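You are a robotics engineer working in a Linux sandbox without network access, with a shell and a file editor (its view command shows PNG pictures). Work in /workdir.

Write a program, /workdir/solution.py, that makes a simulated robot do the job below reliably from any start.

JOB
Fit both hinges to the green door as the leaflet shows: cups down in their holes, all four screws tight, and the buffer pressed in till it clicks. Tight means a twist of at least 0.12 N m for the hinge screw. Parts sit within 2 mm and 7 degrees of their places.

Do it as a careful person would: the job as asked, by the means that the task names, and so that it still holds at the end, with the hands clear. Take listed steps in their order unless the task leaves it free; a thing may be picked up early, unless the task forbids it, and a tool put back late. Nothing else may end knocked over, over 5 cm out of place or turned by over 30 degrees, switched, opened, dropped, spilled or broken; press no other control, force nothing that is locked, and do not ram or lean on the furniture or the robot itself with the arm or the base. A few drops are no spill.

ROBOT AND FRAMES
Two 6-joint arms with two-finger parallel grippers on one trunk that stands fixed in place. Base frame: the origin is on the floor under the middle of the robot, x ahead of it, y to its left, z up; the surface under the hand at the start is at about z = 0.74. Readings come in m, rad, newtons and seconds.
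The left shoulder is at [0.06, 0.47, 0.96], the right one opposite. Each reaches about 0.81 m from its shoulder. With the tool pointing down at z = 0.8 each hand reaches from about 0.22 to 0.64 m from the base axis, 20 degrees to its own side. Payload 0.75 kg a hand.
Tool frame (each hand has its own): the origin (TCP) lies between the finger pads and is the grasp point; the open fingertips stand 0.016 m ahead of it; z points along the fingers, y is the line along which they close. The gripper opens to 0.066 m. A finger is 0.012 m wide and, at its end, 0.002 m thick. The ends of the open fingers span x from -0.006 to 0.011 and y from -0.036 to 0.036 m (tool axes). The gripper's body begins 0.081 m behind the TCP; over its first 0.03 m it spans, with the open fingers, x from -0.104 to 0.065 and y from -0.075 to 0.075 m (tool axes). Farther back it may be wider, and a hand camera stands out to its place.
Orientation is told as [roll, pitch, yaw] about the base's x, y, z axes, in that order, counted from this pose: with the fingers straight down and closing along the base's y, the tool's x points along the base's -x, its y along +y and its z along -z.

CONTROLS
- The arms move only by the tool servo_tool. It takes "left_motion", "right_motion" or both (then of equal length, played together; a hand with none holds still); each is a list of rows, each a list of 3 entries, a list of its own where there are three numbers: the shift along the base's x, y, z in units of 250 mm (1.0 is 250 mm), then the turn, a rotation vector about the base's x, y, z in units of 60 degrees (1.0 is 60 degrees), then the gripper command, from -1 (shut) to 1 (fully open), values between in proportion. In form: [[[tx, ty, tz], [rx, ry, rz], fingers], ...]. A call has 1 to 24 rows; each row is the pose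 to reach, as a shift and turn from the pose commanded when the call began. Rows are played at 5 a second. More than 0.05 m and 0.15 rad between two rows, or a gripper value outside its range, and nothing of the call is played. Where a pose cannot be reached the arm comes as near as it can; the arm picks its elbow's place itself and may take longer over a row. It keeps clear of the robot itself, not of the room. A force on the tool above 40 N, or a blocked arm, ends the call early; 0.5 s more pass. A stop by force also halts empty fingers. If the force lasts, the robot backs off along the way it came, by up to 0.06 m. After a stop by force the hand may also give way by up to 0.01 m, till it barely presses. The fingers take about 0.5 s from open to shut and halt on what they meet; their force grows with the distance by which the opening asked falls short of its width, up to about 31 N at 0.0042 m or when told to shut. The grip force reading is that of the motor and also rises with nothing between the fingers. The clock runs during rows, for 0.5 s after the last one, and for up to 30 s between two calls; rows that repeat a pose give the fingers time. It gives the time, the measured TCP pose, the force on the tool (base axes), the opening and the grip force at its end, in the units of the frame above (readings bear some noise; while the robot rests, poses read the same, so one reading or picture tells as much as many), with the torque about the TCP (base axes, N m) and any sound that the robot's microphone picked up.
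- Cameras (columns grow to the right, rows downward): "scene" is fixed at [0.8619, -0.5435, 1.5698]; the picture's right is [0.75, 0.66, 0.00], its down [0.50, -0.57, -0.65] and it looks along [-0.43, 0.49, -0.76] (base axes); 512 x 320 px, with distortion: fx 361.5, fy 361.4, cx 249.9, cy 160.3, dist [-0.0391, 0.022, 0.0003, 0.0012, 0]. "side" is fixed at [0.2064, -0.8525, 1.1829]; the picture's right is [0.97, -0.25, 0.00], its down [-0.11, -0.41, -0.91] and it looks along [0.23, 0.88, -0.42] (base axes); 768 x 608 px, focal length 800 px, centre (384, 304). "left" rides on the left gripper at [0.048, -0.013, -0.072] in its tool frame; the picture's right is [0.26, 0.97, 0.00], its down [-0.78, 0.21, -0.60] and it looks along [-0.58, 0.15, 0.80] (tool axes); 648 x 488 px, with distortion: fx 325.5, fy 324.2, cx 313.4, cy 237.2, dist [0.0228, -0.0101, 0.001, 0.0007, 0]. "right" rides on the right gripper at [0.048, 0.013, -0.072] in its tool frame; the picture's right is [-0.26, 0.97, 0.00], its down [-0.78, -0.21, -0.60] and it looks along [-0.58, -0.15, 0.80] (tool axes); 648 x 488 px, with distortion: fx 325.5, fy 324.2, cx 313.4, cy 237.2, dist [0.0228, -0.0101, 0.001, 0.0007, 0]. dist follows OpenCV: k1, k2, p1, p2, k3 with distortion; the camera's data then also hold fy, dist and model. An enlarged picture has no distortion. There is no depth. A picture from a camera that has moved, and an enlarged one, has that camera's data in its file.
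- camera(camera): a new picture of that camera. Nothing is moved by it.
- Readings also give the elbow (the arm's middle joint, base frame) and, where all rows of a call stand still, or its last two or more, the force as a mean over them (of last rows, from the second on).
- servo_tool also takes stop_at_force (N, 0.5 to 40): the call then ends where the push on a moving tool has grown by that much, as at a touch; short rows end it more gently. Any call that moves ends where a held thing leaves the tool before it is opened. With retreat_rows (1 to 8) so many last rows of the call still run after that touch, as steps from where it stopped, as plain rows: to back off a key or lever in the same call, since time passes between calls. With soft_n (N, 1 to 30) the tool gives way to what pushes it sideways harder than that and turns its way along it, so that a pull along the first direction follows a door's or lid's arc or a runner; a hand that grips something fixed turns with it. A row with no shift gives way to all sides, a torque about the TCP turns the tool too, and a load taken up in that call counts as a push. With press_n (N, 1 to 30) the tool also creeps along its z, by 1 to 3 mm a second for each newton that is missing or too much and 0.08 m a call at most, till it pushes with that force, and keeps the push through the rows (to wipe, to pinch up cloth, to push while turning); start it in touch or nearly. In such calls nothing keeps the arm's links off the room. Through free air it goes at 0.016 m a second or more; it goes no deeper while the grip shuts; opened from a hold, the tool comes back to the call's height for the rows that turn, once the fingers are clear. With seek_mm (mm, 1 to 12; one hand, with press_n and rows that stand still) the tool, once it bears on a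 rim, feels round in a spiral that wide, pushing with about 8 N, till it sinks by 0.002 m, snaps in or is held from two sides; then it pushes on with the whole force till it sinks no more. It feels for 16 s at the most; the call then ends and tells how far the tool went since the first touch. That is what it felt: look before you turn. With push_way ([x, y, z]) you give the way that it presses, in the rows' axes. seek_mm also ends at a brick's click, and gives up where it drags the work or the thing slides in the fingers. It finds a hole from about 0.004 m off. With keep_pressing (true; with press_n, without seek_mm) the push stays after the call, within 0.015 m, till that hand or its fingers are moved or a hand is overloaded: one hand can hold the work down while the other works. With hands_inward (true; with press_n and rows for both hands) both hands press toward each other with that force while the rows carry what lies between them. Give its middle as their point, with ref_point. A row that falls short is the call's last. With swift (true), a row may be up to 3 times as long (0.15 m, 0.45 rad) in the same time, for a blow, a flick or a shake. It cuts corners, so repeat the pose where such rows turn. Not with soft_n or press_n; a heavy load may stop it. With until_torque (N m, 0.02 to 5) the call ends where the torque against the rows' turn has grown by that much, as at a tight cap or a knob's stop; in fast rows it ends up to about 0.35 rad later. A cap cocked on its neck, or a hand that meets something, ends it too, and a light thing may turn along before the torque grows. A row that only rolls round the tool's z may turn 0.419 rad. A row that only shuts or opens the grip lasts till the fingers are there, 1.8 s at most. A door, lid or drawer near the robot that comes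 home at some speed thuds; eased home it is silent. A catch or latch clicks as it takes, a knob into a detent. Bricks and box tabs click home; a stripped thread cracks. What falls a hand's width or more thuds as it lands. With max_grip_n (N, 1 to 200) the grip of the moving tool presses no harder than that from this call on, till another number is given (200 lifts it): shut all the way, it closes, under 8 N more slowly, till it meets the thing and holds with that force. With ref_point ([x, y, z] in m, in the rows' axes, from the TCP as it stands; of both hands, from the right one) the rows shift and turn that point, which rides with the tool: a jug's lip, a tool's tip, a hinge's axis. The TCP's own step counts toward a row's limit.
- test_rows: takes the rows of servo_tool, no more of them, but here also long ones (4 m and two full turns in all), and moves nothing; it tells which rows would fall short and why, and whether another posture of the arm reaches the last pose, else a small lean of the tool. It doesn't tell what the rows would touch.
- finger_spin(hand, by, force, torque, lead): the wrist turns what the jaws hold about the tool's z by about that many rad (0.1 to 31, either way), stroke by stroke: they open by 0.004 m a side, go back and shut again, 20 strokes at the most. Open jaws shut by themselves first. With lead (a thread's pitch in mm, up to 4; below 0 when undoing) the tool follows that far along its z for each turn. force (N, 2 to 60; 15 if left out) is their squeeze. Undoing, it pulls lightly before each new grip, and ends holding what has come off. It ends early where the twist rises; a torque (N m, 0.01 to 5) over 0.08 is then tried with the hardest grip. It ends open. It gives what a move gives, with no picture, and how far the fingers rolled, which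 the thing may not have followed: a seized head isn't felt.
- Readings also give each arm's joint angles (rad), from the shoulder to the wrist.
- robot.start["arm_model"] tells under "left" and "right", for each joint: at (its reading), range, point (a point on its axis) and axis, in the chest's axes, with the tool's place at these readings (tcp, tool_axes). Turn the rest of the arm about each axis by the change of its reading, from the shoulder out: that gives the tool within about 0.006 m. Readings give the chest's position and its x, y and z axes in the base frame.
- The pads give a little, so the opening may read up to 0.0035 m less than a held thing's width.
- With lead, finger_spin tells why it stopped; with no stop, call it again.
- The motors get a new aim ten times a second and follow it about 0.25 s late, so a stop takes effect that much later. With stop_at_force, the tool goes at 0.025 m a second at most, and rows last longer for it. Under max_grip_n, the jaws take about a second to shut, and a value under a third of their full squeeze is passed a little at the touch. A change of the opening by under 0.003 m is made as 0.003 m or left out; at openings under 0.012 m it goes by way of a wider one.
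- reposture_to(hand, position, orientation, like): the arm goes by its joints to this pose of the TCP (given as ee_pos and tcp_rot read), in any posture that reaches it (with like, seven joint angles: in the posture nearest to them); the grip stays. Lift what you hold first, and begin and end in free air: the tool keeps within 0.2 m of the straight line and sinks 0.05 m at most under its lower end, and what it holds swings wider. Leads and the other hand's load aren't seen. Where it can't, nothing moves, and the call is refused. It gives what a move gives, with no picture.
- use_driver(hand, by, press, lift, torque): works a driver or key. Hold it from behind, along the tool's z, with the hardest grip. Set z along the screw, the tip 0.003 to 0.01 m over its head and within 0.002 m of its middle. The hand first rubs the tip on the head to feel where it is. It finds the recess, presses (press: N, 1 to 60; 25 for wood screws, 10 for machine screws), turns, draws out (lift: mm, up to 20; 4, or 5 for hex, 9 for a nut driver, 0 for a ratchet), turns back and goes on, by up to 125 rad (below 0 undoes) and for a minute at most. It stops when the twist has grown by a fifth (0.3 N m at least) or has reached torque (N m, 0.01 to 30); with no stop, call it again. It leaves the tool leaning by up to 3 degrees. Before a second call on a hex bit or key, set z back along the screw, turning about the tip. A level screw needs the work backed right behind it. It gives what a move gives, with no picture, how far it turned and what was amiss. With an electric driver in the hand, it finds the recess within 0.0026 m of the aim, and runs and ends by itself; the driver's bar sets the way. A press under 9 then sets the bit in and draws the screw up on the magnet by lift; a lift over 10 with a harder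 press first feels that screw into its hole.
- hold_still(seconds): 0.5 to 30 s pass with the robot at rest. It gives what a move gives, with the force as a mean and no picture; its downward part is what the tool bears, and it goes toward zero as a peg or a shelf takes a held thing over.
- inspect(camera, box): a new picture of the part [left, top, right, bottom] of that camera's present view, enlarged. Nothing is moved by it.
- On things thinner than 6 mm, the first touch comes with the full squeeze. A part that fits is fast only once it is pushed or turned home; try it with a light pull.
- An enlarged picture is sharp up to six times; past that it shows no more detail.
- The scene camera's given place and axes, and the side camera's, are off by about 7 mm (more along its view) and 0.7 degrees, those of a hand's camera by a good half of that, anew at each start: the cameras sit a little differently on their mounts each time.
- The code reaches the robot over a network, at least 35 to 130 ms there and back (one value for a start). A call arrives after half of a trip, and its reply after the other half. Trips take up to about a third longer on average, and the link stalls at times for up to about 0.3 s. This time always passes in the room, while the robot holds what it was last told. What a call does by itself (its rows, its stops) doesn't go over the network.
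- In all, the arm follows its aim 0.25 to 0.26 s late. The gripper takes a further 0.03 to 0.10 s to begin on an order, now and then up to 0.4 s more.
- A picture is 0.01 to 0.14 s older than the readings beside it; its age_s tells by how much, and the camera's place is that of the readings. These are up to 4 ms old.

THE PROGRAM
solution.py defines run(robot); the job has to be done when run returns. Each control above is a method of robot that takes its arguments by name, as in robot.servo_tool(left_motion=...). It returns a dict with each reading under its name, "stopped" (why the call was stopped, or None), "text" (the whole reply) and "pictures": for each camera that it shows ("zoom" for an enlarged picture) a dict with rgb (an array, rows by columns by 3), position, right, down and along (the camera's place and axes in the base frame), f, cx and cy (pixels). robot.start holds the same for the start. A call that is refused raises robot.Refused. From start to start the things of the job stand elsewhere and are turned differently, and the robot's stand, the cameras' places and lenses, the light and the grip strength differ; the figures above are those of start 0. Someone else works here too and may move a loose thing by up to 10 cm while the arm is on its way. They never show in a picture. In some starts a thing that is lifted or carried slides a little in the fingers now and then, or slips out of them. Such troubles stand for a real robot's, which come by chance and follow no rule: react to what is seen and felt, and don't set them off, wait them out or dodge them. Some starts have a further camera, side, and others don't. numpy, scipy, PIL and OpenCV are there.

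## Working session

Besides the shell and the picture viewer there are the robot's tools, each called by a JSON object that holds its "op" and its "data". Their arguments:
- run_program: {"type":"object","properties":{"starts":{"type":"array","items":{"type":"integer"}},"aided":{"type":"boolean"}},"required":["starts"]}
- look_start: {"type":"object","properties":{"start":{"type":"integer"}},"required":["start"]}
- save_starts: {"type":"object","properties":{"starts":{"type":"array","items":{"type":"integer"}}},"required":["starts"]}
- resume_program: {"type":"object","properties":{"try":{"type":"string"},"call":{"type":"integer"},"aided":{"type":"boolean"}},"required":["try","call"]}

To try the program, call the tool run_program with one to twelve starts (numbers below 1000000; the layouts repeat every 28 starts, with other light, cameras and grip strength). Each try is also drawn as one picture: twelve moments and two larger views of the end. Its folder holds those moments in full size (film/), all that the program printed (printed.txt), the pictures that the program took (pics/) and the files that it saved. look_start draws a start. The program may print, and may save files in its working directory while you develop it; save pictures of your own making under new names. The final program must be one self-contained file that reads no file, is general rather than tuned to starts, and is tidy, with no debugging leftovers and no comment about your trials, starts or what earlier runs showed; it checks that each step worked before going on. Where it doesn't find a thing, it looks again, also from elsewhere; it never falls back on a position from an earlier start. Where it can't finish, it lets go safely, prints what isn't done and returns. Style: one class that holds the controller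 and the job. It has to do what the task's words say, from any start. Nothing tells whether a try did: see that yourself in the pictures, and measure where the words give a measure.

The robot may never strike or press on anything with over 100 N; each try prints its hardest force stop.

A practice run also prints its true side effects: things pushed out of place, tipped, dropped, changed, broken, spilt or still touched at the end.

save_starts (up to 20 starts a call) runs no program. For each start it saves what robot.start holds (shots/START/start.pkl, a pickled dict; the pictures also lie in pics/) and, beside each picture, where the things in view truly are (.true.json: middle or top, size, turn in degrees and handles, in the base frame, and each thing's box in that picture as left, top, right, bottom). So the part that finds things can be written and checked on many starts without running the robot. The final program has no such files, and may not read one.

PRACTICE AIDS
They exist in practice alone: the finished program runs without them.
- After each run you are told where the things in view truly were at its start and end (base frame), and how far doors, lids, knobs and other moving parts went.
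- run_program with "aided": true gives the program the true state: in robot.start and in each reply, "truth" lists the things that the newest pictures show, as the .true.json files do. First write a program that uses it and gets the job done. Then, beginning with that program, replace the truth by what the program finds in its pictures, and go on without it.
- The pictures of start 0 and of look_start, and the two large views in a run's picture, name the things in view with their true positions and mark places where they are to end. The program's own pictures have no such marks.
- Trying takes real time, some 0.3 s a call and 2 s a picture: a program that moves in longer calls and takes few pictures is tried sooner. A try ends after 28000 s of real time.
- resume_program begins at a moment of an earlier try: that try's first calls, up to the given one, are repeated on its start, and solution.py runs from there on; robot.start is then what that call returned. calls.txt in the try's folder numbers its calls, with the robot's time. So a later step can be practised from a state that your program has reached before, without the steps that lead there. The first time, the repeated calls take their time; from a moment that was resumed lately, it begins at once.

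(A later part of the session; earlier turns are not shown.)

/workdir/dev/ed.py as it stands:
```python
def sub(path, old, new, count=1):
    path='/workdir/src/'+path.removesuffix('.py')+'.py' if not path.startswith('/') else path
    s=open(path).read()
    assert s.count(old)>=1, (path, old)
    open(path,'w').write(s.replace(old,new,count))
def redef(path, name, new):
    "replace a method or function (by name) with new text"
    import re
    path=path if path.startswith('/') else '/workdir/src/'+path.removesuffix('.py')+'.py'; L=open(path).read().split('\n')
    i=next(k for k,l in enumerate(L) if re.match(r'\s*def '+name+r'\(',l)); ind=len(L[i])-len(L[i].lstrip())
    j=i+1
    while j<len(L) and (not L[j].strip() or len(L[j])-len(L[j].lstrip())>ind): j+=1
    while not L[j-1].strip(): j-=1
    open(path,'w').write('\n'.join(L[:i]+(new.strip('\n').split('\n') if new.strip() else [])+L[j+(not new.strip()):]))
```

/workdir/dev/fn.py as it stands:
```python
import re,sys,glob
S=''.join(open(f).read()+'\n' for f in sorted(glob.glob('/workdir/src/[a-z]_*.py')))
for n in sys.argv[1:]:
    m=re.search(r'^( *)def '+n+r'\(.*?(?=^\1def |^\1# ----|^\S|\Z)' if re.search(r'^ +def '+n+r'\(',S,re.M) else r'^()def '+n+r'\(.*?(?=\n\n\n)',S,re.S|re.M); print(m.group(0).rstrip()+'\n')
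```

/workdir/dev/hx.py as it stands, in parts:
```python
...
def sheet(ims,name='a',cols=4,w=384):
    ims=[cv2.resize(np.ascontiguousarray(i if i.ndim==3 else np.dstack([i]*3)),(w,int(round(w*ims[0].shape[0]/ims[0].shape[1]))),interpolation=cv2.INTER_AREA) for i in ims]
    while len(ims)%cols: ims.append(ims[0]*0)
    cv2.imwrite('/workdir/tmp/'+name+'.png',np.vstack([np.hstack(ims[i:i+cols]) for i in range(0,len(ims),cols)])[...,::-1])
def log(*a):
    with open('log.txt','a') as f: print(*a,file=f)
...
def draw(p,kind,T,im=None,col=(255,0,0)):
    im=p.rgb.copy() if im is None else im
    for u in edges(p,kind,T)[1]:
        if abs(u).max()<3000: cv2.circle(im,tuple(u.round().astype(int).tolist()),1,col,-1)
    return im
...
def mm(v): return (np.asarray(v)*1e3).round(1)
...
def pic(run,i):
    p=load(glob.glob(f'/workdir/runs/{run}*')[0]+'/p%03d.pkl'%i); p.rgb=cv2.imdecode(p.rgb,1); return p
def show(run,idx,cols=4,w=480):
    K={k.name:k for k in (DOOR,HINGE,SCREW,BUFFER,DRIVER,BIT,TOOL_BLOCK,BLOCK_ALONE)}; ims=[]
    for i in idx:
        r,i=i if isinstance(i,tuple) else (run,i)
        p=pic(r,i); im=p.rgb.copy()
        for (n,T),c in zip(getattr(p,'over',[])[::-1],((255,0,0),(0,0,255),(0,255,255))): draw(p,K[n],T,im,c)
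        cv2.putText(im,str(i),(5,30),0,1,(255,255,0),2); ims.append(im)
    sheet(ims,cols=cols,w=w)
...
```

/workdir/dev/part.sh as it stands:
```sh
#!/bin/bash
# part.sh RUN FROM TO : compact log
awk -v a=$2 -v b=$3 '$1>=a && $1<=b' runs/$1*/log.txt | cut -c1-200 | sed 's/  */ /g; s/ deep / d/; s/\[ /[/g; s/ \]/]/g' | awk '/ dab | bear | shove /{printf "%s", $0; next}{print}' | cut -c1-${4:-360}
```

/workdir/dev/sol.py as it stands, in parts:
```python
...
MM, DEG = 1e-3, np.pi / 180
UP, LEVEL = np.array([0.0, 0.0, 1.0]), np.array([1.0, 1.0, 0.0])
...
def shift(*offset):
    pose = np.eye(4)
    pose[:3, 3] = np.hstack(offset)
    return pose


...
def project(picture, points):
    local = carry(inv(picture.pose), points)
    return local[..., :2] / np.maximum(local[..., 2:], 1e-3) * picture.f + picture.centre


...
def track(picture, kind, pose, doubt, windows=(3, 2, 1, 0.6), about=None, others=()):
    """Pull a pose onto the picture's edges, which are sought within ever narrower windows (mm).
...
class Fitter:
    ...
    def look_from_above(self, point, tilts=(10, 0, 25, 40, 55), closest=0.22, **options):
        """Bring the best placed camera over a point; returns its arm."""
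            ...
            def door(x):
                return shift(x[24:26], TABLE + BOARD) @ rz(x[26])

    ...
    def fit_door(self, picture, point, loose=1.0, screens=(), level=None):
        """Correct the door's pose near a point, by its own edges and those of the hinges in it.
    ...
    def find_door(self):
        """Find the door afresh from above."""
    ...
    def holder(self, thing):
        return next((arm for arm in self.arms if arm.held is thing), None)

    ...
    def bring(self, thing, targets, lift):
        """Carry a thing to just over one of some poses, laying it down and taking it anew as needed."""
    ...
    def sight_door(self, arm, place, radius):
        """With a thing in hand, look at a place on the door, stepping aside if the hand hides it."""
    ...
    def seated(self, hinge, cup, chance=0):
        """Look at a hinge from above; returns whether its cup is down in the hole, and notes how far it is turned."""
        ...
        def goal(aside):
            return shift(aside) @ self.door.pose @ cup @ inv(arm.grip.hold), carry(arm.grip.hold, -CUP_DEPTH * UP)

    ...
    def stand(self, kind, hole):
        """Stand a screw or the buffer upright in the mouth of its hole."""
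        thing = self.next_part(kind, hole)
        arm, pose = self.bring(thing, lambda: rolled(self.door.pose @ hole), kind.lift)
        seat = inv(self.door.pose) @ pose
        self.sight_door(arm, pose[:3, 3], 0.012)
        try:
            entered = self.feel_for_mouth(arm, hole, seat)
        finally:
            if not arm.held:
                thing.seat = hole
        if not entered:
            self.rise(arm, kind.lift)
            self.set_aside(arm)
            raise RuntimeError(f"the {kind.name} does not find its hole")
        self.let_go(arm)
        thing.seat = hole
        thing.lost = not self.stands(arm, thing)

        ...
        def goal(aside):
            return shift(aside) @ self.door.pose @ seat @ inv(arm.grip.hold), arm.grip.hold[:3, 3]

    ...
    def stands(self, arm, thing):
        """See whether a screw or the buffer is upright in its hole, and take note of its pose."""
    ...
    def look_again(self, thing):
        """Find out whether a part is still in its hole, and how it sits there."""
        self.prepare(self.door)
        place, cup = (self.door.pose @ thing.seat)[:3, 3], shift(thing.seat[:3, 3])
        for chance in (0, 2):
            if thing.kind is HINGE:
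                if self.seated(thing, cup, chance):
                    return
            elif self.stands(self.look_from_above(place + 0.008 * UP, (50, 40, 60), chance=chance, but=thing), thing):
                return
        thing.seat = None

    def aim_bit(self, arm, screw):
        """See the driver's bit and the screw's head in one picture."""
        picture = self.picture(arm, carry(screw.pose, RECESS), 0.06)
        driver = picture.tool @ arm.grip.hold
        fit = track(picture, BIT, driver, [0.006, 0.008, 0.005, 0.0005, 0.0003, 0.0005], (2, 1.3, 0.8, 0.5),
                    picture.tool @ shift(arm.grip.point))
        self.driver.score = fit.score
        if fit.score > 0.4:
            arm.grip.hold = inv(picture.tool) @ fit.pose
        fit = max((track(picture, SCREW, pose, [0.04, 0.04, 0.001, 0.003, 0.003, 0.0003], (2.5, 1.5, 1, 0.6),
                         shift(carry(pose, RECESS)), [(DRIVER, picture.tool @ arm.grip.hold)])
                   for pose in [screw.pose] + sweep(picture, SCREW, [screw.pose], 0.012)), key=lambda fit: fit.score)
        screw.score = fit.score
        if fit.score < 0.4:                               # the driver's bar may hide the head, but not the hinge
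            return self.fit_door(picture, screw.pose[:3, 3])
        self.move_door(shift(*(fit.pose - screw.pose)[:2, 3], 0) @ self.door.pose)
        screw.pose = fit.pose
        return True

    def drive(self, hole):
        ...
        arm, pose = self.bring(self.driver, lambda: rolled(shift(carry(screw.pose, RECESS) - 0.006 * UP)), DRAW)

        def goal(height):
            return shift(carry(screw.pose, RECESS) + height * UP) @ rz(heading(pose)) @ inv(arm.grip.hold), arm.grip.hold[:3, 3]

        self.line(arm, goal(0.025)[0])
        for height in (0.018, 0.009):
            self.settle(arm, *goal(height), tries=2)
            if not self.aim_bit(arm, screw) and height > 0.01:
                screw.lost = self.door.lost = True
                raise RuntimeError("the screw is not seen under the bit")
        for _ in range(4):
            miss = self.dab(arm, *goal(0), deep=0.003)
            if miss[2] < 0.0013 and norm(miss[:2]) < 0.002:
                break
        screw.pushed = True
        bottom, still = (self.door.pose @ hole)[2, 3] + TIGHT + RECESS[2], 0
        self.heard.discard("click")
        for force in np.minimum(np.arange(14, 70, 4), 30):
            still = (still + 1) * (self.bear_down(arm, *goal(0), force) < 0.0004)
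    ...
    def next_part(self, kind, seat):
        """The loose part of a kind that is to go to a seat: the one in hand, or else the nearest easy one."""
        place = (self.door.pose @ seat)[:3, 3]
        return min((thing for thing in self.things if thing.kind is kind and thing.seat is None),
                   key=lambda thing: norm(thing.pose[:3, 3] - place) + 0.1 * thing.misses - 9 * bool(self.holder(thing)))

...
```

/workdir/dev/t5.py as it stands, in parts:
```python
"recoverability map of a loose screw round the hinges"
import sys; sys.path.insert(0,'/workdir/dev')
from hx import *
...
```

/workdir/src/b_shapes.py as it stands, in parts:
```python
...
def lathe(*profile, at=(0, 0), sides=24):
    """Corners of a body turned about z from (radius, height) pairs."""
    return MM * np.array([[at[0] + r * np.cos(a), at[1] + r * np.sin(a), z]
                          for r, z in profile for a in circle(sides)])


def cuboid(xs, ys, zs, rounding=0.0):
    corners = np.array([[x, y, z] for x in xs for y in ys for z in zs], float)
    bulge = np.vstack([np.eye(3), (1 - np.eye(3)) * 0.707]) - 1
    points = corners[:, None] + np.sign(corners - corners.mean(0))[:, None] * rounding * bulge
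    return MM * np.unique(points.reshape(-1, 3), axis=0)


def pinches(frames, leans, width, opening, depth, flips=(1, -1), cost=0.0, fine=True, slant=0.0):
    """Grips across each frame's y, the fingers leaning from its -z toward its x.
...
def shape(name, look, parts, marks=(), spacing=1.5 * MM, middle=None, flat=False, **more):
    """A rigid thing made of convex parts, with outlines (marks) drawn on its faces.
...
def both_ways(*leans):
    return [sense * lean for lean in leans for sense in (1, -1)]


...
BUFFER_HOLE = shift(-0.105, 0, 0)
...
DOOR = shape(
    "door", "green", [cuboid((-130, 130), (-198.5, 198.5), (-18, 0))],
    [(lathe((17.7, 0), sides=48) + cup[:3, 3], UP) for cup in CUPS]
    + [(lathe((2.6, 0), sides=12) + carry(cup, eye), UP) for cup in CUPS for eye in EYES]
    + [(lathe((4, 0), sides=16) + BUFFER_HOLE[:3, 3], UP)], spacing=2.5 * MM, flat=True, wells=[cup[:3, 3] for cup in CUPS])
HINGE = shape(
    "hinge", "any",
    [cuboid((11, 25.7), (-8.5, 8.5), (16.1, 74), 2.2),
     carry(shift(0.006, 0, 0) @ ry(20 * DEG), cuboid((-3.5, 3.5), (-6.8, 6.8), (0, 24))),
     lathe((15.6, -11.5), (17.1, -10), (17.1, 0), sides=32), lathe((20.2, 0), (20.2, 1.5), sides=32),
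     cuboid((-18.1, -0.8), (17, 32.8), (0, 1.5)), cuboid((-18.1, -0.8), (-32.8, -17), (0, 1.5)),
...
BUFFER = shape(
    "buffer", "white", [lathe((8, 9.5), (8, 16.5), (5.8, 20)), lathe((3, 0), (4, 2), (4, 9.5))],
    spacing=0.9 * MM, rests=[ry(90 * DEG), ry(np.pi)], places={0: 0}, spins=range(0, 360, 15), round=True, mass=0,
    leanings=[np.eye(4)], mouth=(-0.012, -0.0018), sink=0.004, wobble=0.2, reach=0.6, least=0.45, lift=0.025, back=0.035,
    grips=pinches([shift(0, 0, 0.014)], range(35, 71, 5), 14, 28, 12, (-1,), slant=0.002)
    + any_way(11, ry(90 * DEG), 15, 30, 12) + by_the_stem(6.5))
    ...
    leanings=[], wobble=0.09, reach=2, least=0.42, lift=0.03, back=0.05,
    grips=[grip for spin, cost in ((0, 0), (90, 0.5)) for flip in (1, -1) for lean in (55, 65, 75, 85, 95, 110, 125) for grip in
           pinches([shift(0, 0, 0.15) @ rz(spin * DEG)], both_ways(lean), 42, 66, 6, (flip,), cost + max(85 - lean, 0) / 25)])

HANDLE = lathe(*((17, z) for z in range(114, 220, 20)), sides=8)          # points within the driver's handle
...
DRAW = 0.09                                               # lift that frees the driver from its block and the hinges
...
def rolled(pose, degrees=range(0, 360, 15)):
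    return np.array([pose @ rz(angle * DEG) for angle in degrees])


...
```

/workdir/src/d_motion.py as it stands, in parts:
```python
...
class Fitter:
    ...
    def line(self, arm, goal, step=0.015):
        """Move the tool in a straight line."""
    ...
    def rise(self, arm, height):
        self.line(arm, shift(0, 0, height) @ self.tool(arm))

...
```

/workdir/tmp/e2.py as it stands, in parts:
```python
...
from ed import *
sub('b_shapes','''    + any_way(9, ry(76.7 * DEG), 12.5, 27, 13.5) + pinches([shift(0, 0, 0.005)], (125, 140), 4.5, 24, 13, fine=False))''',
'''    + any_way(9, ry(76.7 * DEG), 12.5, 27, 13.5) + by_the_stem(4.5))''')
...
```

```bash
cd /workdir && cat > tmp/e1.py <<'EOF'
import sys; sys.path.insert(0,'/workdir/dev')
from ed import *
sub('b_shapes','''    grips=[grip for spin, cost in ((0, 0), (90, 0.5)) for flip in (1, -1) for lean in (55, 65, 75, 85, 95, 110, 125) for grip in
           pinches([shift(0, 0, 0.15) @ rz(spin * DEG)], both_ways(lean), 42, 66, 6, (flip,), cost + max(85 - lean, 0) / 25)])''',
'''    grips=[grip for spin, cost in ((0, 0), (90, 0.5)) for flip in (1, -1)
           for lean, more in ((55, 1), (65, 0), (75, 0.2), (85, 0.6), (95, 0.6), (110, 0.6), (125, 0.6))
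           for grip in pinches([shift(0, 0, 0.15) @ rz(spin * DEG)], both_ways(lean), 42, 66, 6, (flip,), cost + more)])''')
sub('g_job','''        if fit.score < 0.4:                               # the driver's bar may hide the head, but not the hinge
            return self.fit_door(picture, screw.pose[:3, 3])
''','''        if fit.score < 0.4:
            return False
''')
sub('g_job','''            if not self.aim_bit(arm, screw) and height > 0.01:
                screw.lost = self.door.lost = True
                raise RuntimeError("the screw is not seen under the bit")
''','''            if not self.aim_bit(arm, screw) and height > 0.01:     # the driver itself may hide the head
                self.rise(arm, DRAW - height)
                self.sight_door(arm, screw.pose[:3, 3], 0.012)
                if not self.stands(arm, screw):
                    screw.lost = True
                    raise RuntimeError("the screw is not seen under the bit")
                self.line(arm, goal(DRAW)[0])
                self.line(arm, goal(0.02)[0])
''')
sub('g_job','''        place, cup = (self.door.pose @ thing.seat)[:3, 3], shift(thing.seat[:3, 3])
        for chance in (0, 2):
            if thing.kind is HINGE:
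                if self.seated(thing, cup, chance):
                    return
            elif self.stands(self.look_from_above(place + 0.008 * UP, (50, 40, 60), chance=chance, but=thing), thing):
                return
        thing.seat = None
''','''        hole = shift(thing.seat[:3, 3])
        for chance in (0, 2):
            if chance:
                self.find_door()
            if thing.kind is HINGE:
                if self.seated(thing, hole, chance):
                    return
            else:
                place = (self.door.pose @ hole)[:3, 3] + 0.008 * UP
                if self.stands(self.look_from_above(place, (50, 40, 60), chance=chance, but=thing), thing):
                    return
        thing.seat = None
''')
sub('g_job','''        thing = self.next_part(kind, hole)
        arm, pose = self.bring(thing, lambda: rolled(self.door.pose @ hole), kind.lift)
''','''        thing = self.next_part(kind, hole)
        if not (thing.lost or self.holder(thing)) and norm((thing.pose - self.door.pose @ hole)[:2, 3]) < 0.012:
            thing.seat = hole                             # it was found so near that it may stand there after all
            self.look_again(thing)
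            if thing.seat is not None:
                return
        arm, pose = self.bring(thing, lambda: rolled(self.door.pose @ hole), kind.lift)
''')
EOF
python tmp/e1.py; dev/part.sh 061_start165 625 760 250 | grep -v "^[0-9]* dab" | awk '!/plough \[/ || NR%3==0' | head -60; grep -n "^PUSHES" -A8 src/b_shapes.py | cut -c1-200
```

```text
625 bear 14 sank 1.8 [-1.8 -1.6 -2.3] F [2.6, 2.9, 5.1] 0.02626 bear 18 sank 2.2 [-2.8 -2. -4.5] F [2.3, 2.3, 6.1] -0.02627 bear 22 sank 3.3 [-3.6 -2.2 -7.8] F [0.3, -0.9, 9.9] -0.03628 bear 26 sank 4.7 [-3.7 -2.4 -12.5] F [0.5, 1.0, 11.6] 0.3 heard:
631 pull -22 [2.9 1.6 1.3 0.2 -15.8 -7.2] F [11.1, 10.7, -13.6] [-0.14, 0.07, -0.07]
632 pull -24 [5.4 -0.9 10.3 11.3 -13.6 -10.9] F [5.9, 5.3, -10.3] [-0.02, 0.08, 0.07]
633 FAIL the right arm was stopped: stopped in row 7 (right hand): the arm was blocked; the commanded pose is now the measured one | 
634 STEP put the driver back stow_driver t=1377 real=1473
637 take_aim False
638 hold True 0.79 w 41.6 [0.2 3.6 0.] [-0.8 -0.7 1.7] pic 124
648 STEP shift the door back push_door_back t=1401 real=1500
649 shut w 0.0
651 shut w 0.0
657 plough [7.1 3.8 6.8] lead [8. 0.8 -0.7] F [-2.0, -2.7, 0.8]
660 plough [19.1 6.9 4.4] lead [32.2 -2.4 -8.] F [-11.1, -8.2, 10.6]
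663 plough [34. 9. 4.2] lead [56.7 -10.1 -8.] F [-10.6, -3.9, 8.8]
676 door True 0.82 [545.3 -57.1] 2.80 pic 128
676 door True 0.83 [546.7 -55.8] 2.75 pic 128
676 STEP shift the door back push_door_back t=1462 real=1553
677 shut w 0.0
678 shut w 0.0
683 plough [5.2 4.4 6.1] lead [8. 1. -1.] F [-4.1, -3.4, 0.0]
686 plough [18.9 7.7 4.8] lead [29.5 -3.8 -8.] F [-9.1, -6.5, 7.8]
689 plough [19. 7.6 4.7] lead [38.2 -12.4 -8.] F [-11.4, -5.4, 8.3]
692 plough [19.3 7.4 4.7] lead [46.5 -21. -8.] F [-11.7, -0.2, 8.9]
705 door True 0.82 [554.4 -55.2] 1.49 pic 130
705 door True 0.84 [555.8 -52.6] 1.51 pic 130
705 STEP shift the door back push_door_back t=1520 real=1606
706 shut w 0.0
707 shut w 0.0
713 plough [8.6 4.5 7.5] lead [8. 1.1 0.2] F [-3.8, -4.5, 0.1]
716 plough [18.2 5.2 4.6] lead [28.7 -3.7 -7.4] F [-11.0, -8.5, 8.7]
719 plough [19.6 6.1 4.6] lead [37.2 -11.4 -8.] F [-7.5, -1.5, 10.7]
722 plough [19.7 6. 4.5] lead [44.1 -19.5 -8.] F [-7.6, 2.1, 10.3]
725 plough [18.4 3.4 2.5] lead [16.3 5.4 4.5] F [2.6, 3.2, -1.4]
734 door True 0.66 [560.1 -53.7] 0.79 pic 132
734 door True 0.83 [561.4 -52.4] 0.81 pic 132
734 STEP shift the door back push_door_back t=1574 real=1656
735 shut w 0.0
736 shut w 0.0
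740 plough [1.5 1.1 3.8] lead [0. 0. 0.] F [-0.6, -0.8, 0.7]
743 plough [13.9 4.2 2.8] lead [24. -2.9 -6.2] F [-9.2, -5.2, 4.4]
754 door True 0.68 [569.4 -50.4] -0.38 pic 134
754 door True 0.83 [570.9 -49.9] -0.32 pic 134
754 STEP shift the door back push_door_back t=1619 real=1691
755 shut w 0.0
756 shut w 0.0
111:PUSHES = [Record(at=np.array(at), way=-LEVEL * at / norm(at[:2]), hook=False) for at in (     # for a fingertip, through the door's middle
112-    (0.107, -0.1148, -0.008), (0.107, 0.1148, -0.008), (-0.146, 0, -0.011), (0, -0.2145, -0.011), (0, 0.2145, -0.011))]
113:PUSHES += [Record(at=np.array([-0.104, 0, -0.004]), way=np.array([-1.0, 0, 0]), hook=True)]     # its edge in the buffer's hole
114-PATCHES = [cuboid((-36, -5), (-171, -96), (0, 0))] + [     # the door's label and its large holes
115-    lathe((24, 0)) + cup[:3, 3] for cup in CUPS]
116-RECESS = np.array([0, 0, 0.015])                          # where the bit's tip bears in a screw
117-TIGHT, HOME = -0.0115, -0.0095                            # depth of the tips of a tight screw and the pressed buffer
118-BUFFER_TOP = np.array([0, 0, 0.02])
119-MOUTH = np.array([0, 0, 0.064])                           # of the driver's hole, in the tool block's frame
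120-
121-DOOR = shape(
```

```bash
cd /workdir && grep -a "plough [lr]\|door True.*pic\|STEP" runs/061_start165/log.txt | awk '$1<140 || ($1>640 && $1<1085)' | grep -v "hinge -\?[0-9]" | cut -c1-120 | awk '/STEP/{next} /door True/{d=$0; next} {print d " || " $0}' | sed 's/  */ /g'; python dev/fn.py plough overreach; dev/part.sh 061_start165 1078 1160 200 | grep -v "hold True" | head -50
```

```text
 || 83 plough right [ 659.6 -219.5 750. ] [-38.7 41.9 0. ] [ 0.49 0.2 -0.85]
105 door True 0.96 [521.7 -68.5] 3.10 pic 26 || 111 plough right [ 634.7 -177.4 751.2] [-26.7 25.7 0. ] [ 0.37 0.37 -0.85]
135 door True 0.97 [506.6 -54. ] 3.58 pic 28 || 655 plough right [361.7 -61.6 745.5] [46.9 2.5 0. ] [-0. -0. -1.]
676 door True 0.83 [546.7 -55.8] 2.75 pic 128 || 681 plough right [400.9 -62.8 748.3] [22. 1.1 0. ] [ 0. -0. -1.]
705 door True 0.84 [555.8 -52.6] 1.51 pic 130 || 711 plough right [409.9 -56.5 748.2] [22. 0.6 0. ] [-0. -0. -1.]
734 door True 0.83 [561.4 -52.4] 0.81 pic 132 || 739 plough right [415.5 -54.5 748. ] [22. 0.3 0. ] [ 0. -0. -1.]
760 door True 1.00 [570.8 -49.3] -0.30 pic 135 || 761 plough right [466.8 -48.8 754.3] [-14. 0.1 0. ] [ 0.41 0. -0.91]
779 door True 0.85 [560.2 -52.5] 0.39 pic 137 || 785 plough right [414.2 -53.5 748.2] [22. 0.1 0. ] [ 0. -0. -1.]
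812 door True 1.00 [585.4 -58. ] 2.62 pic 140 || 813 plough right [481.5 -62.8 754.4] [-34. -1.6 0. ] [ 0.41 0. -0.91]
831 door True 0.84 [551.6 -59. ] 1.33 pic 142 || 837 plough right [405.7 -62.4 748.2] [22. 0.5 0. ] [-0. -0. -1.]
853 door True 0.84 [556.9 -57.7] 0.34 pic 144 || 859 plough right [410.9 -58.5 748. ] [22. 0.1 0. ] [-0. -0. -1.]
874 door True 0.83 [562.6 -56.4] -0.46 pic 146 || 880 plough right [416.6 -55.2 748.2] [22. -0.2 0. ] [ 0. -0. -1.]
902 door True 1.00 [572.1 -54.9] -1.59 pic 149 || 903 plough right [468.1 -52. 754.4] [-14. 0.4 0. ] [ 0.41 0. -0.91]
919 door True 0.84 [556.1 -56.5] -1.50 pic 151 || 925 plough right [410.2 -52.7 748.3] [22. -0.6 0. ] [ 0. -0. -1.]
952 door True 1.00 [583.5 -63. ] 0.40 pic 154 || 953 plough right [479.5 -63.8 754.2] [-29. -0.1 0. ] [ 0.41 0. -0.91]
970 door True 0.85 [556.1 -62.5] 0.07 pic 156 || 976 plough right [410.1 -62.7 748. ] [22. 0. 0.] [-0. -0. -1.]
998 door True 0.84 [562.4 -61.1] -0.67 pic 158 || 1004 plough right [416.5 -59.4 748.2] [22. -0.3 0. ] [-0. -0. -1.]
1028 door True 0.86 [589.5 -71.2] 2.08 pic 160 || 1036 plough left [581.7 143.1 747.7] [ 1.2 -32. 0. ] [ 0.59 0.25 -0.77]
1060 door True 1.00 [594.5 -89.7] 1.44 pic 163 || 1061 plough right [490.5 -92.3 754.2] [-24. -0.6 0. ] [ 0.38 -0.16 -0.91]
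    def plough(self, arm, goal, point, way, force):
        """Move the tool's point along a way, pressing down and aiming ever farther ahead while it is held back."""
        along, lead = way / norm(way), 0 * UP
        self.push(arm, goal, point, force, rows=1)
        for _ in range(int(norm(way) / 0.008) + 12):
            rest = way - offset(goal, self.tool(arm), point)[:3]
            if rest @ along < 0.002:
                break
            lead = lead + along * min(rest @ along, 0.008) + np.clip((rest - along * (rest @ along)) / 2, -0.003, 0.003)
            lead[2] = max(lead[2], -0.008)
            self.push(arm, shift(lead) @ goal, point, force, rows=1)
        self.push(arm, shift(-0.004 * along) @ self.tool(arm), point, 0)

def overreach(door):
    """By how much a cup, or the wrist of a hand that puts a hinge into it, lies beyond the nearer arm's easy reach."""
    return max(norm(abs(carry(door @ cup, point)[:2]) - SHOULDER[:2]) - reach
               for cup in CUPS for point, reach in ((0 * UP, 0.685), ([-0.18, 0, 0], 0.551)))

1078 door True 0.71 [569.8 -94.6] 1.91 pic 165
1078 door True 0.84 [571.3 -93.1] 1.93 pic 165
1078 STEP set the buffer stand t=2296 real=2298
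1078 grip buffer right fine z [0.82 0. -0.57] x [-0.6 0. -0.8] q [0.4 0.9 1.2 0. 1.7 0.]
1082 refine buffer True 0.80 moved 2 axis 4 spin 0 pic 166
1084 dab [0.3 0.7 0.6] d0 1085 dab [-0.3 -0.4 -0.1] d0 1086 dab [-0.5 -0.2 -2.1] d0.002 1087 shut w 14.6
1094 door True 0.69 [570.3 -94.5] 1.77 pic 169
1099 door True 0.51 [570.4 -93.] 1.66 pic 170
1099 tip [19. -1.4 -0.] ([0.487, -0.093, 0.768], 3)
1101 door True 0.57 [570.6 -92.6] 1.62 pic 171
1101 tip [-0.9 -0.8 5.4] ([0.467, -0.092, 0.774], 3)
1103 door True 0.59 [570.1 -92.1] 1.39 pic 172
1103 tip [1.7 2.1 0.] ([0.47, -0.088, 0.768], 3)
1105 door True 0.59 [570.4 -91.6] 1.45 pic 173
1105 tip [-0.8 0.7 0.2] ([0.467, -0.09, 0.768], 3)
1106 press_on 4.2
1107 door True 0.67 [570.4 -89.2] 1.44 pic 174
1107 tip [0.6 -0.2 0.3] ([0.468, -0.088, 0.768], 2)
1109 door True 0.57 [570.2 -86.4] 1.40 pic 175
1109 tip [-0.4 -2.4 0.3] ([0.468, -0.087, 0.768], 2)
1111 door True 0.84 [570.1 -84.2] 1.34 pic 176
1111 tip [-0.8 -2.9 0.2] ([0.467, -0.085, 0.768], 2)
1113 door True 0.88 [570.1 -82.1] 1.35 pic 177
1113 tip [-0.8 -2.4 0.2] ([0.467, -0.083, 0.768], 2)
1115 door True 0.83 [569.8 -84.2] 1.33 pic 178
1115 tip [0.4 3.3 0.1] ([0.468, -0.079, 0.768], 3)
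1117 door True 0.86 [570.5 -84.1] 1.35 pic 179
1117 tip [-0.6 1.6 0.3] ([0.467, -0.081, 0.768], 3)
1119 door True 0.87 [570.2 -83.6] 1.40 pic 180
1119 tip [-1.5 -0.2 0.2] ([0.466, -0.082, 0.768], 2)
1121 door True 0.89 [569.9 -84.6] 1.32 pic 181
1121 tip [-1. -1.4 0.1] ([0.467, -0.085, 0.768], 2)
1123 door True 0.86 [570.3 -82.3] 1.34 pic 182
1123 tip [-1.1 -2.9 0.2] ([0.467, -0.084, 0.768], 3)
1125 door True 0.86 [569.9 -83.8] 1.26 pic 183
1125 tip [0.7 1.3 0.1] ([0.468, -0.081, 0.768], 3)
1127 door True 0.84 [570.2 -83.6] 1.42 pic 184
1127 tip [1.4 1. 0.2] ([0.469, -0.081, 0.768], 2)
1129 door True 0.85 [570.2 -82.2] 1.28 pic 185
1129 tip [-1.6 0.9 0.2] ([0.466, -0.08, 0.768], 3)
1131 door True 0.86 [570.4 -79.4] 1.28 pic 186
1131 tip [-0.9 -1. 0.3] ([0.467, -0.079, 0.768], 2)
1133 door True 0.81 [569.5 -82.3] 1.19 pic 187
1133 tip [-3. 4.9 0.1] ([0.464, -0.076, 0.768], 3)
1135 door True 0.89 [570.1 -81.5] 1.22 pic 188
1135 tip [-3.2 -1.2 0.2] ([0.465, -0.081, 0.768], 3)
1137 door True 0.85 [569.5 -82.8] 1.12 pic 189
1137 tip [-1.6 0.6 0.1] ([0.466, -0.08, 0.768], 3)
1139 door True 0.89 [570.3 -80.9] 1.40 pic 190
1139 tip [-2.1 -3.3 0.3] ([0.466, -0.083, 0.768], 2)
```

```bash
cd /workdir && python - <<'EOF'
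import sys; sys.path.insert(0,'/workdir/dev')
from hx import *
show('061_start165',[169,170,171,172,173,175],3,533)
EOF
grep -n "^DOOR = " -A8 src/b_shapes.py | cut -c1-220; python dev/fn.py track edges
```

```text
121:DOOR = shape(
122-    "door", "green", [cuboid((-130, 130), (-198.5, 198.5), (-18, 0))],
123-    [(lathe((17.7, 0), sides=48) + cup[:3, 3], UP) for cup in CUPS]
124-    + [(lathe((2.6, 0), sides=12) + carry(cup, eye), UP) for cup in CUPS for eye in EYES]
125-    + [(lathe((4, 0), sides=16) + BUFFER_HOLE[:3, 3], UP)], spacing=2.5 * MM, flat=True, wells=[cup[:3, 3] for cup in CUPS])
126-
127-HINGE = shape(
128-    "hinge", "any",
129-    [cuboid((11, 25.7), (-8.5, 8.5), (16.1, 74), 2.2),
def track(picture, kind, pose, doubt, windows=(3, 2, 1, 0.6), about=None, others=()):
    """Pull a pose onto the picture's edges, which are sought within ever narrower windows (mm).

    doubt holds the prior spread of turn and shift in the frame about.  Returns the pose, the
    share of the edges that is in sight, the share of those that fit (score), their number and
    the information matrix of the fit.
    """
    about = shift(carry(pose, kind.middle)) if about is None else about
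    inner, x, prior = inv(about) @ pose, np.zeros(6), np.diag(np.asarray(doubt, float) ** -2)
    screens = [planes for other in others for planes in solids(*other)]
    for window in windows:
        index, pixels, normals = edges(picture, kind, about @ twist(x) @ inner)
        shown = len(index) and (sample(unhindered(picture), pixels) > 0.99) & ~hidden(
            skin(kind, about @ twist(x) @ inner, index), picture.pose[:3, 3], screens)
        if np.sum(shown) < 12:
            return Record(pose=pose, score=0, share=0, count=0, information=0 * prior)
        dots = np.median(scale(picture, carry(pose, kind.points[index])))
        reach = max(window * MM * dots, 2)
        steps = np.arange(-np.ceil(reach) - 1, np.ceil(reach) + 2)
        probes = pixels[:, None] + steps[:, None] * normals[:, None]
        strength = contrast(kind.look, *(sample(d, probes) for d in slopes(picture, kind.look)),
                            normals[:, :1, None], normals[:, 1:, None])
        middle = strength[:, 1:-1]
        peaks = ((middle >= strength[:, :-2]) & (middle > strength[:, 2:]) & (middle > 0.016)
                 & (sample(unhindered(picture), probes[:, 1:-1]) > 0.99))
        merit = peaks * middle ** 0.5 * np.exp(-0.7 * (steps[1:-1] / reach) ** 2)
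        found = np.flatnonzero(shown & peaks.any(1))
        best = merit[found].argmax(1)
        a, b, c = (strength[found, best + k] for k in range(3))
        targets = pixels[found] + normals[found] * (steps[best + 1] + 0.5 * (a - c) / (a - 2 * b + c))[:, None]

        def misses(x):
            points = carry(about @ twist(x) @ inner, kind.points[index[found]])
            return ((project(picture, points) - targets) * normals[found]).sum(1)

        for tightness in (0.8, 0.5, 0.35):
            miss = misses(x)
            jac = np.array([(misses(x + 1e-6 * d) - miss) / 1e-6 for d in np.eye(6)]).T
            weights = (1 + (miss / (reach * tightness)) ** 2) ** -2 / (2.0 + (0.7 * MM * dots) ** 2)
            information = jac.T @ (jac * weights[:, None])
            x = x - np.linalg.solve(information + prior, jac.T @ (weights * miss) + prior @ x)
    fitting, weights = found[abs(misses(x)) < max(0.3 * MM * dots, 0.9)], kind.weights[index]
    return Record(pose=about @ twist(x) @ inner, count=len(fitting), information=information,
                  score=weights[fitting].sum() / max(weights[shown].sum(), 20), share=shown.mean())

def edges(picture, kind, pose):
    """Indices, pixels and outward normals of the edge points that face the camera."""
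    eye = picture.pose[:3, 3]
    toward = carry(inv(pose), eye) - kind.points
    first, second = (toward * kind.first).sum(1) > 0, (toward * kind.second).sum(1) > 0
    index = np.flatnonzero((first != second) | (first & kind.sharp))
    if kind.flat:
        pixels = project(picture, carry(pose, kind.points[index]))
        index = index[((pixels > -20) & (pixels < np.add(picture.rgb.shape[1::-1], 20))).all(1)]
    index = index[~hidden(skin(kind, pose, index), eye, solids(kind, pose))]
    pixels, along, out = (project(picture, carry(pose, kind.points[index] + 0.1 * MM * way))
                          for way in (0, kind.along[index], kind.outward[index]))
    normals = (along - pixels)[:, ::-1] * [1, -1]
    length = norm(normals, axis=1)
    normals *= (np.sign((normals * (out - pixels)).sum(1)) / (length + 1e-12))[:, None]
    dots = scale(picture, carry(pose, kind.points[index]))
    keep = np.flatnonzero(length > 0.03 * MM * dots)
    cell = kind.spacing * (np.median(dots) if len(dots) else 1)
    keep = keep[np.unique(np.round(np.c_[pixels[keep] / cell, normals[keep]]) @ [1e6, 1e2, 3, 1], return_index=True)[1]]
    return index[keep], pixels[keep], normals[keep]
```

View /workdir/tmp/a.png

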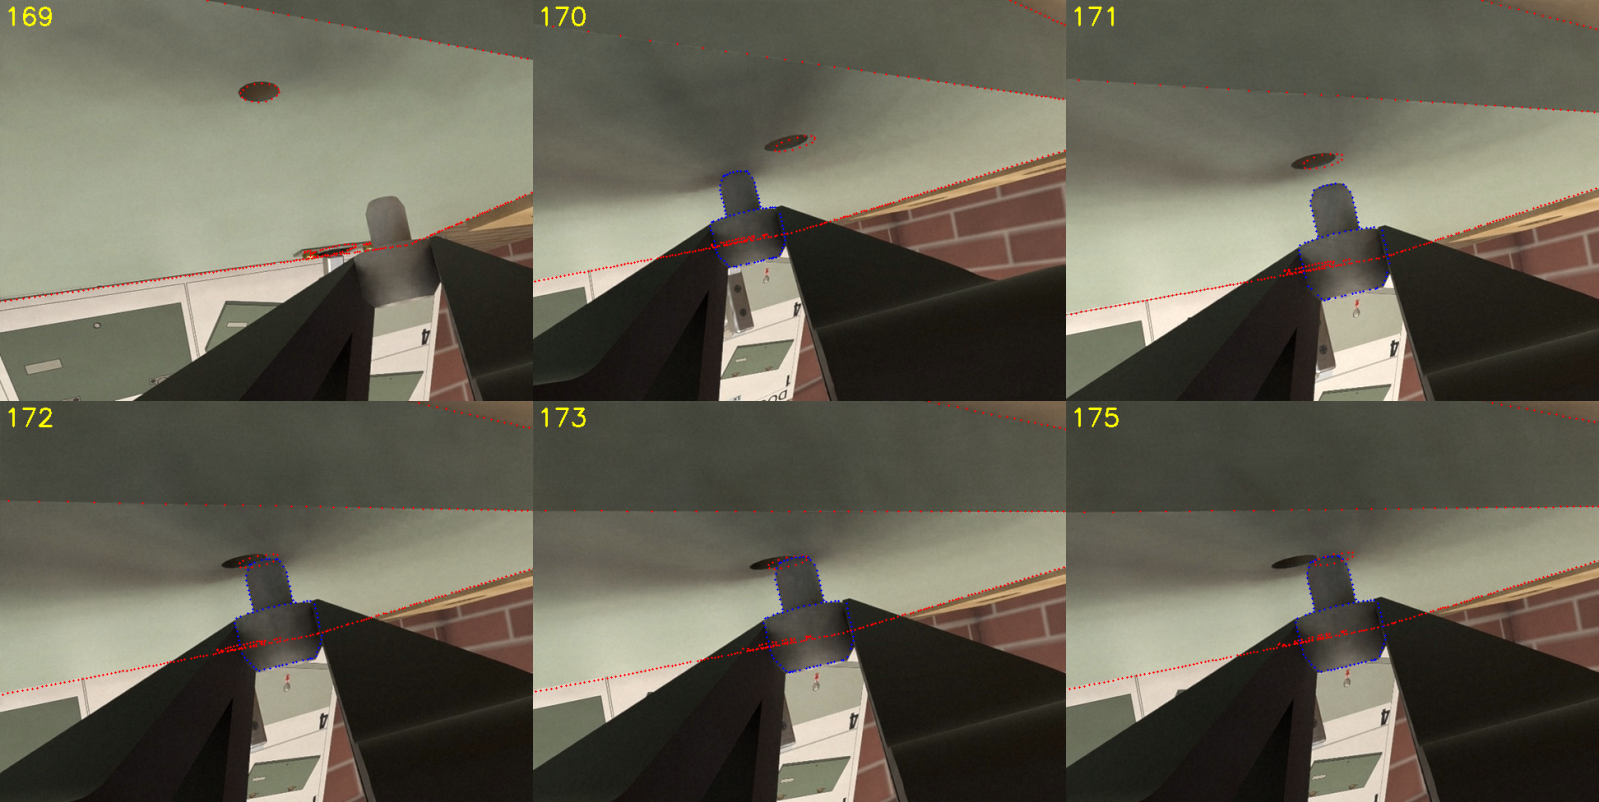

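```bash
cd /workdir && grep -n "^BUFFER = " -A8 src/b_shapes.py | cut -c1-220; grep -n "^EDGE\|^RIM\|^FLANGE" -A1 src/b_shapes.py | cut -c1-200; python dev/fn.py shape | cut -c1-170; cat > dev/t10.py <<'EOF'
import sys,re; sys.path.insert(0,'/workdir/dev')
from hx import *
HOLE=shape("hole","any",[cuboid((-12,12),(-12,12),(-18,0))][:0],[(lathe((4,0),sides=32),UP)],0.4*MM,flat=True) if 0 else shape("hole","any",DOOR.parts,[(lathe((4,0),sides=32)+BUFFER_HOLE[:3,3],UP)],0.4*MM,flat=True)
keep=norm(HOLE.points-BUFFER_HOLE[:3,3],axis=1)<.006
print([k for k,v in vars(HOLE).items() if isinstance(v,np.ndarray) and len(v)==len(keep)],keep.sum())
for k,v in list(vars(HOLE).items()):
    if isinstance(v,np.ndarray) and len(v)==len(keep): setattr(HOLE,k,v[keep])
ims=[]
for run in sys.argv[1:]:
    L=open(glob.glob(f'runs/{run}*')[0]+'/log.txt',errors='ignore').read()
    L=L[L.index('STEP set the buffer'):]
    idx=[int(m[1]) for m in re.finditer(r'door \w+ .*pic (\d+)\n\s*\d+ tip',L)][:6]
    for i in idx:
        p=pic(run,i); o=dict(p.over); D=o['door']; B=o['buffer']; place=D@BUFFER_HOLE
        fits=[track(p,HOLE,D@shift(dx,dy,0),[1e-4,1e-4,1e-4,.003,.003,1e-5],(2.5,1.5,1,.6),place,[(BUFFER,B)]) for dx,dy in ((0,0),(0,.003),(0,-.003),(.003,0),(-.003,0))]
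        f=max(fits,key=lambda f:f.count)
        s=(place-p.pose)[:3,3]
        print(run,i,'angle %.0f'%np.degrees(np.arccos(-s[2]/norm(s))),'score %.2f count %d share %.2f'%(f.score,f.count,f.share),mm((f.pose-D)[:2,3]))
        im=draw(p,HOLE,f.pose); u=project(p,place[:3,3]).astype(int); ims.append(cv2.getRectSubPix(im,(240,160),(float(u[0]),float(u[1]))))
sheet(ims,cols=6,w=260)
EOF
python dev/t10.py 061_start165 061_start135 061_start140 060_start72 060_start102 060_start157 060_start90
```

```text
155:BUFFER = shape(
156-    "buffer", "white", [lathe((8, 9.5), (8, 16.5), (5.8, 20)), lathe((3, 0), (4, 2), (4, 9.5))],
157-    spacing=0.9 * MM, rests=[ry(90 * DEG), ry(np.pi)], places={0: 0}, spins=range(0, 360, 15), round=True, mass=0,
158-    leanings=[np.eye(4)], mouth=(-0.012, -0.0018), sink=0.004, wobble=0.2, reach=0.6, least=0.45, lift=0.025, back=0.035,
159-    grips=pinches([shift(0, 0, 0.014)], range(35, 71, 5), 14, 28, 12, (-1,), slant=0.002)
160-    + any_way(11, ry(90 * DEG), 15, 30, 12) + by_the_stem(6.5))
161-
162-DRIVER = shape(
163-    "driver", "any",
176:FLANGE = shape("flange", "any", HINGE.parts, HINGE.marks, 0.8 * MM, flat=True)
177:EDGE = shape("edge", "green", DOOR.parts, spacing=MM, flat=True)
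178:RIM = Record(planes=[ConvexHull(carry(shift(-0.005, 0, 0), lathe((36, -2), (36, 4)))).equations])
179-BLOCK_ALONE = shape("block", "any", [cuboid((-35, 35), (-137, 53), (-6, 64))], [(lathe((5, 64)), UP)], spacing=2 * MM)
def shape(name, look, parts, marks=(), spacing=1.5 * MM, middle=None, flat=False, **more):
    """A rigid thing made of convex parts, with outlines (marks) drawn on its faces.

    Its edges are kept as points with their direction and the normals of the two faces there.
    """
    rows, planes = [], []

    def add(a, b, first, second, outward, sharp):
        count = max(1, round(norm(b - a) / spacing))
        along = (b - a) / norm(b - a)
        outward = outward - along * (outward @ along)
        rows.extend(np.r_[a + (b - a) * (i + 0.5) / count, along, first, second, outward / norm(outward), sharp]
                    for i in range(count))

    for part in parts:
        hull = ConvexHull(part)
        planes.append(np.unique(hull.equations.round(6), axis=0))
        for i, (corners, neighbours) in enumerate(zip(hull.simplices, hull.neighbors)):
            for k, j in enumerate(neighbours):
                first, second = hull.equations[[i, j], :3]
                a, b = part[np.delete(corners, k)]
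                if j > i and first @ second < 0.9999:
                    add(a, b, first, second, a - part.mean(0), look != "brass" and first @ second < 0.5)
    for outline, normal in marks:
        for a, b in zip(outline, np.roll(outline, -1, 0)):
            add(a, b, normal, normal, outline.mean(0) - a, True)
    rows, corners = np.array(rows), np.vstack(parts)
    far = ((rows[:, :3] - rows[:, :3].mean(0)) ** 2).sum(1)
    hull = [rows[0, :3]]
    for _ in range(40):
        hull.append(rows[norm(rows[:, None, :3] - hull, axis=2).min(1).argmax(), :3])
    return Record(name=name, look=look, flat=flat, spacing=spacing, parts=parts, marks=list(marks), planes=planes, corners=corners, hull=np.array(hull),
                  points=rows[:, :3], along=rows[:, 3:6], first=rows[:, 6:9], second=rows[:, 9:12],
                  outward=rows[:, 12:15], sharp=rows[:, 15] > 0, weights=0.5 + 0.5 * far / far.mean(),
                  middle=np.array(middle) * MM if middle else (corners.min(0) + corners.max(0)) / 2,
                  size=norm(np.ptp(corners, axis=0)),
                  boxes=[(shift((p.min(0) + p.max(0)) / 2), np.ptp(p, axis=0) / 2) for p in parts], **more)

['points', 'along', 'first', 'second', 'outward', 'sharp', 'weights'] 64
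061_start165 170 angle 75 score 1.00 count 48 share 1.00 [-0.3 -2.5]
061_start165 171 angle 74 score 1.00 count 49 share 1.00 [-0.1 -2.2]
061_start165 172 angle 77 score 1.00 count 36 share 0.80 [-0.4 -3.5]
061_start165 173 angle 78 score 1.00 count 34 share 0.74 [-0.3 -3.5]
061_start165 174 angle 78 score 1.00 count 34 share 0.79 [-0.3 -5.9]
061_start165 175 angle 78 score 0.23 count 7 share 0.70 [-2.7  1.3]
061_start135 116 angle 66 score 1.00 count 51 share 1.00 [-0.5  0.1]
061_start135 117 angle 63 score 1.00 count 54 share 1.00 [-0.5  0.1]
061_start135 118 angle 67 score 0.59 count 18 share 0.58 [ 0.3 -0.5]
061_start140 132 angle 56 score 1.00 count 55 share 1.00 [-0.5 -0.1]
061_start140 133 angle 60 score 0.98 count 52 share 1.00 [-0.6 -0.1]
061_start140 134 angle 65 score 0.42 count 13 share 0.51 [0.7 2.9]
060_start72 197 angle 58 score 1.00 count 54 share 1.00 [-0.7 -0.1]
060_start72 198 angle 54 score 1.00 count 57 share 1.00 [-0.7 -0. ]
060_start72 199 angle 60 score 0.88 count 27 share 0.54 [-0.9 -0.5]
060_start102 141 angle 71 score 1.00 count 53 share 1.00 [-1.   0.2]
060_start102 142 angle 67 score 1.00 count 32 share 0.64 [-0.8  0.3]
060_start102 143 angle 72 score 0.55 count 21 share 0.78 [ 3.4 -0.1]
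060_start157 157 angle 63 score 1.00 count 54 share 1.00 [-0.5 -0.5]
060_start157 158 angle 65 score 1.00 count 51 share 1.00 [-0.5 -0.3]
060_start157 159 angle 70 score 0.30 count 9 share 0.61 [-0.  -3.8]
060_start90 168 angle 61 score 0.96 count 48 share 1.00 [-0.5 -0.4]
060_start90 169 angle 65 score 1.00 count 51 share 1.00 [-0.4 -0.1]
060_start90 170 angle 70 score 0.29 count 9 share 0.56 [0.2 4.3]
```

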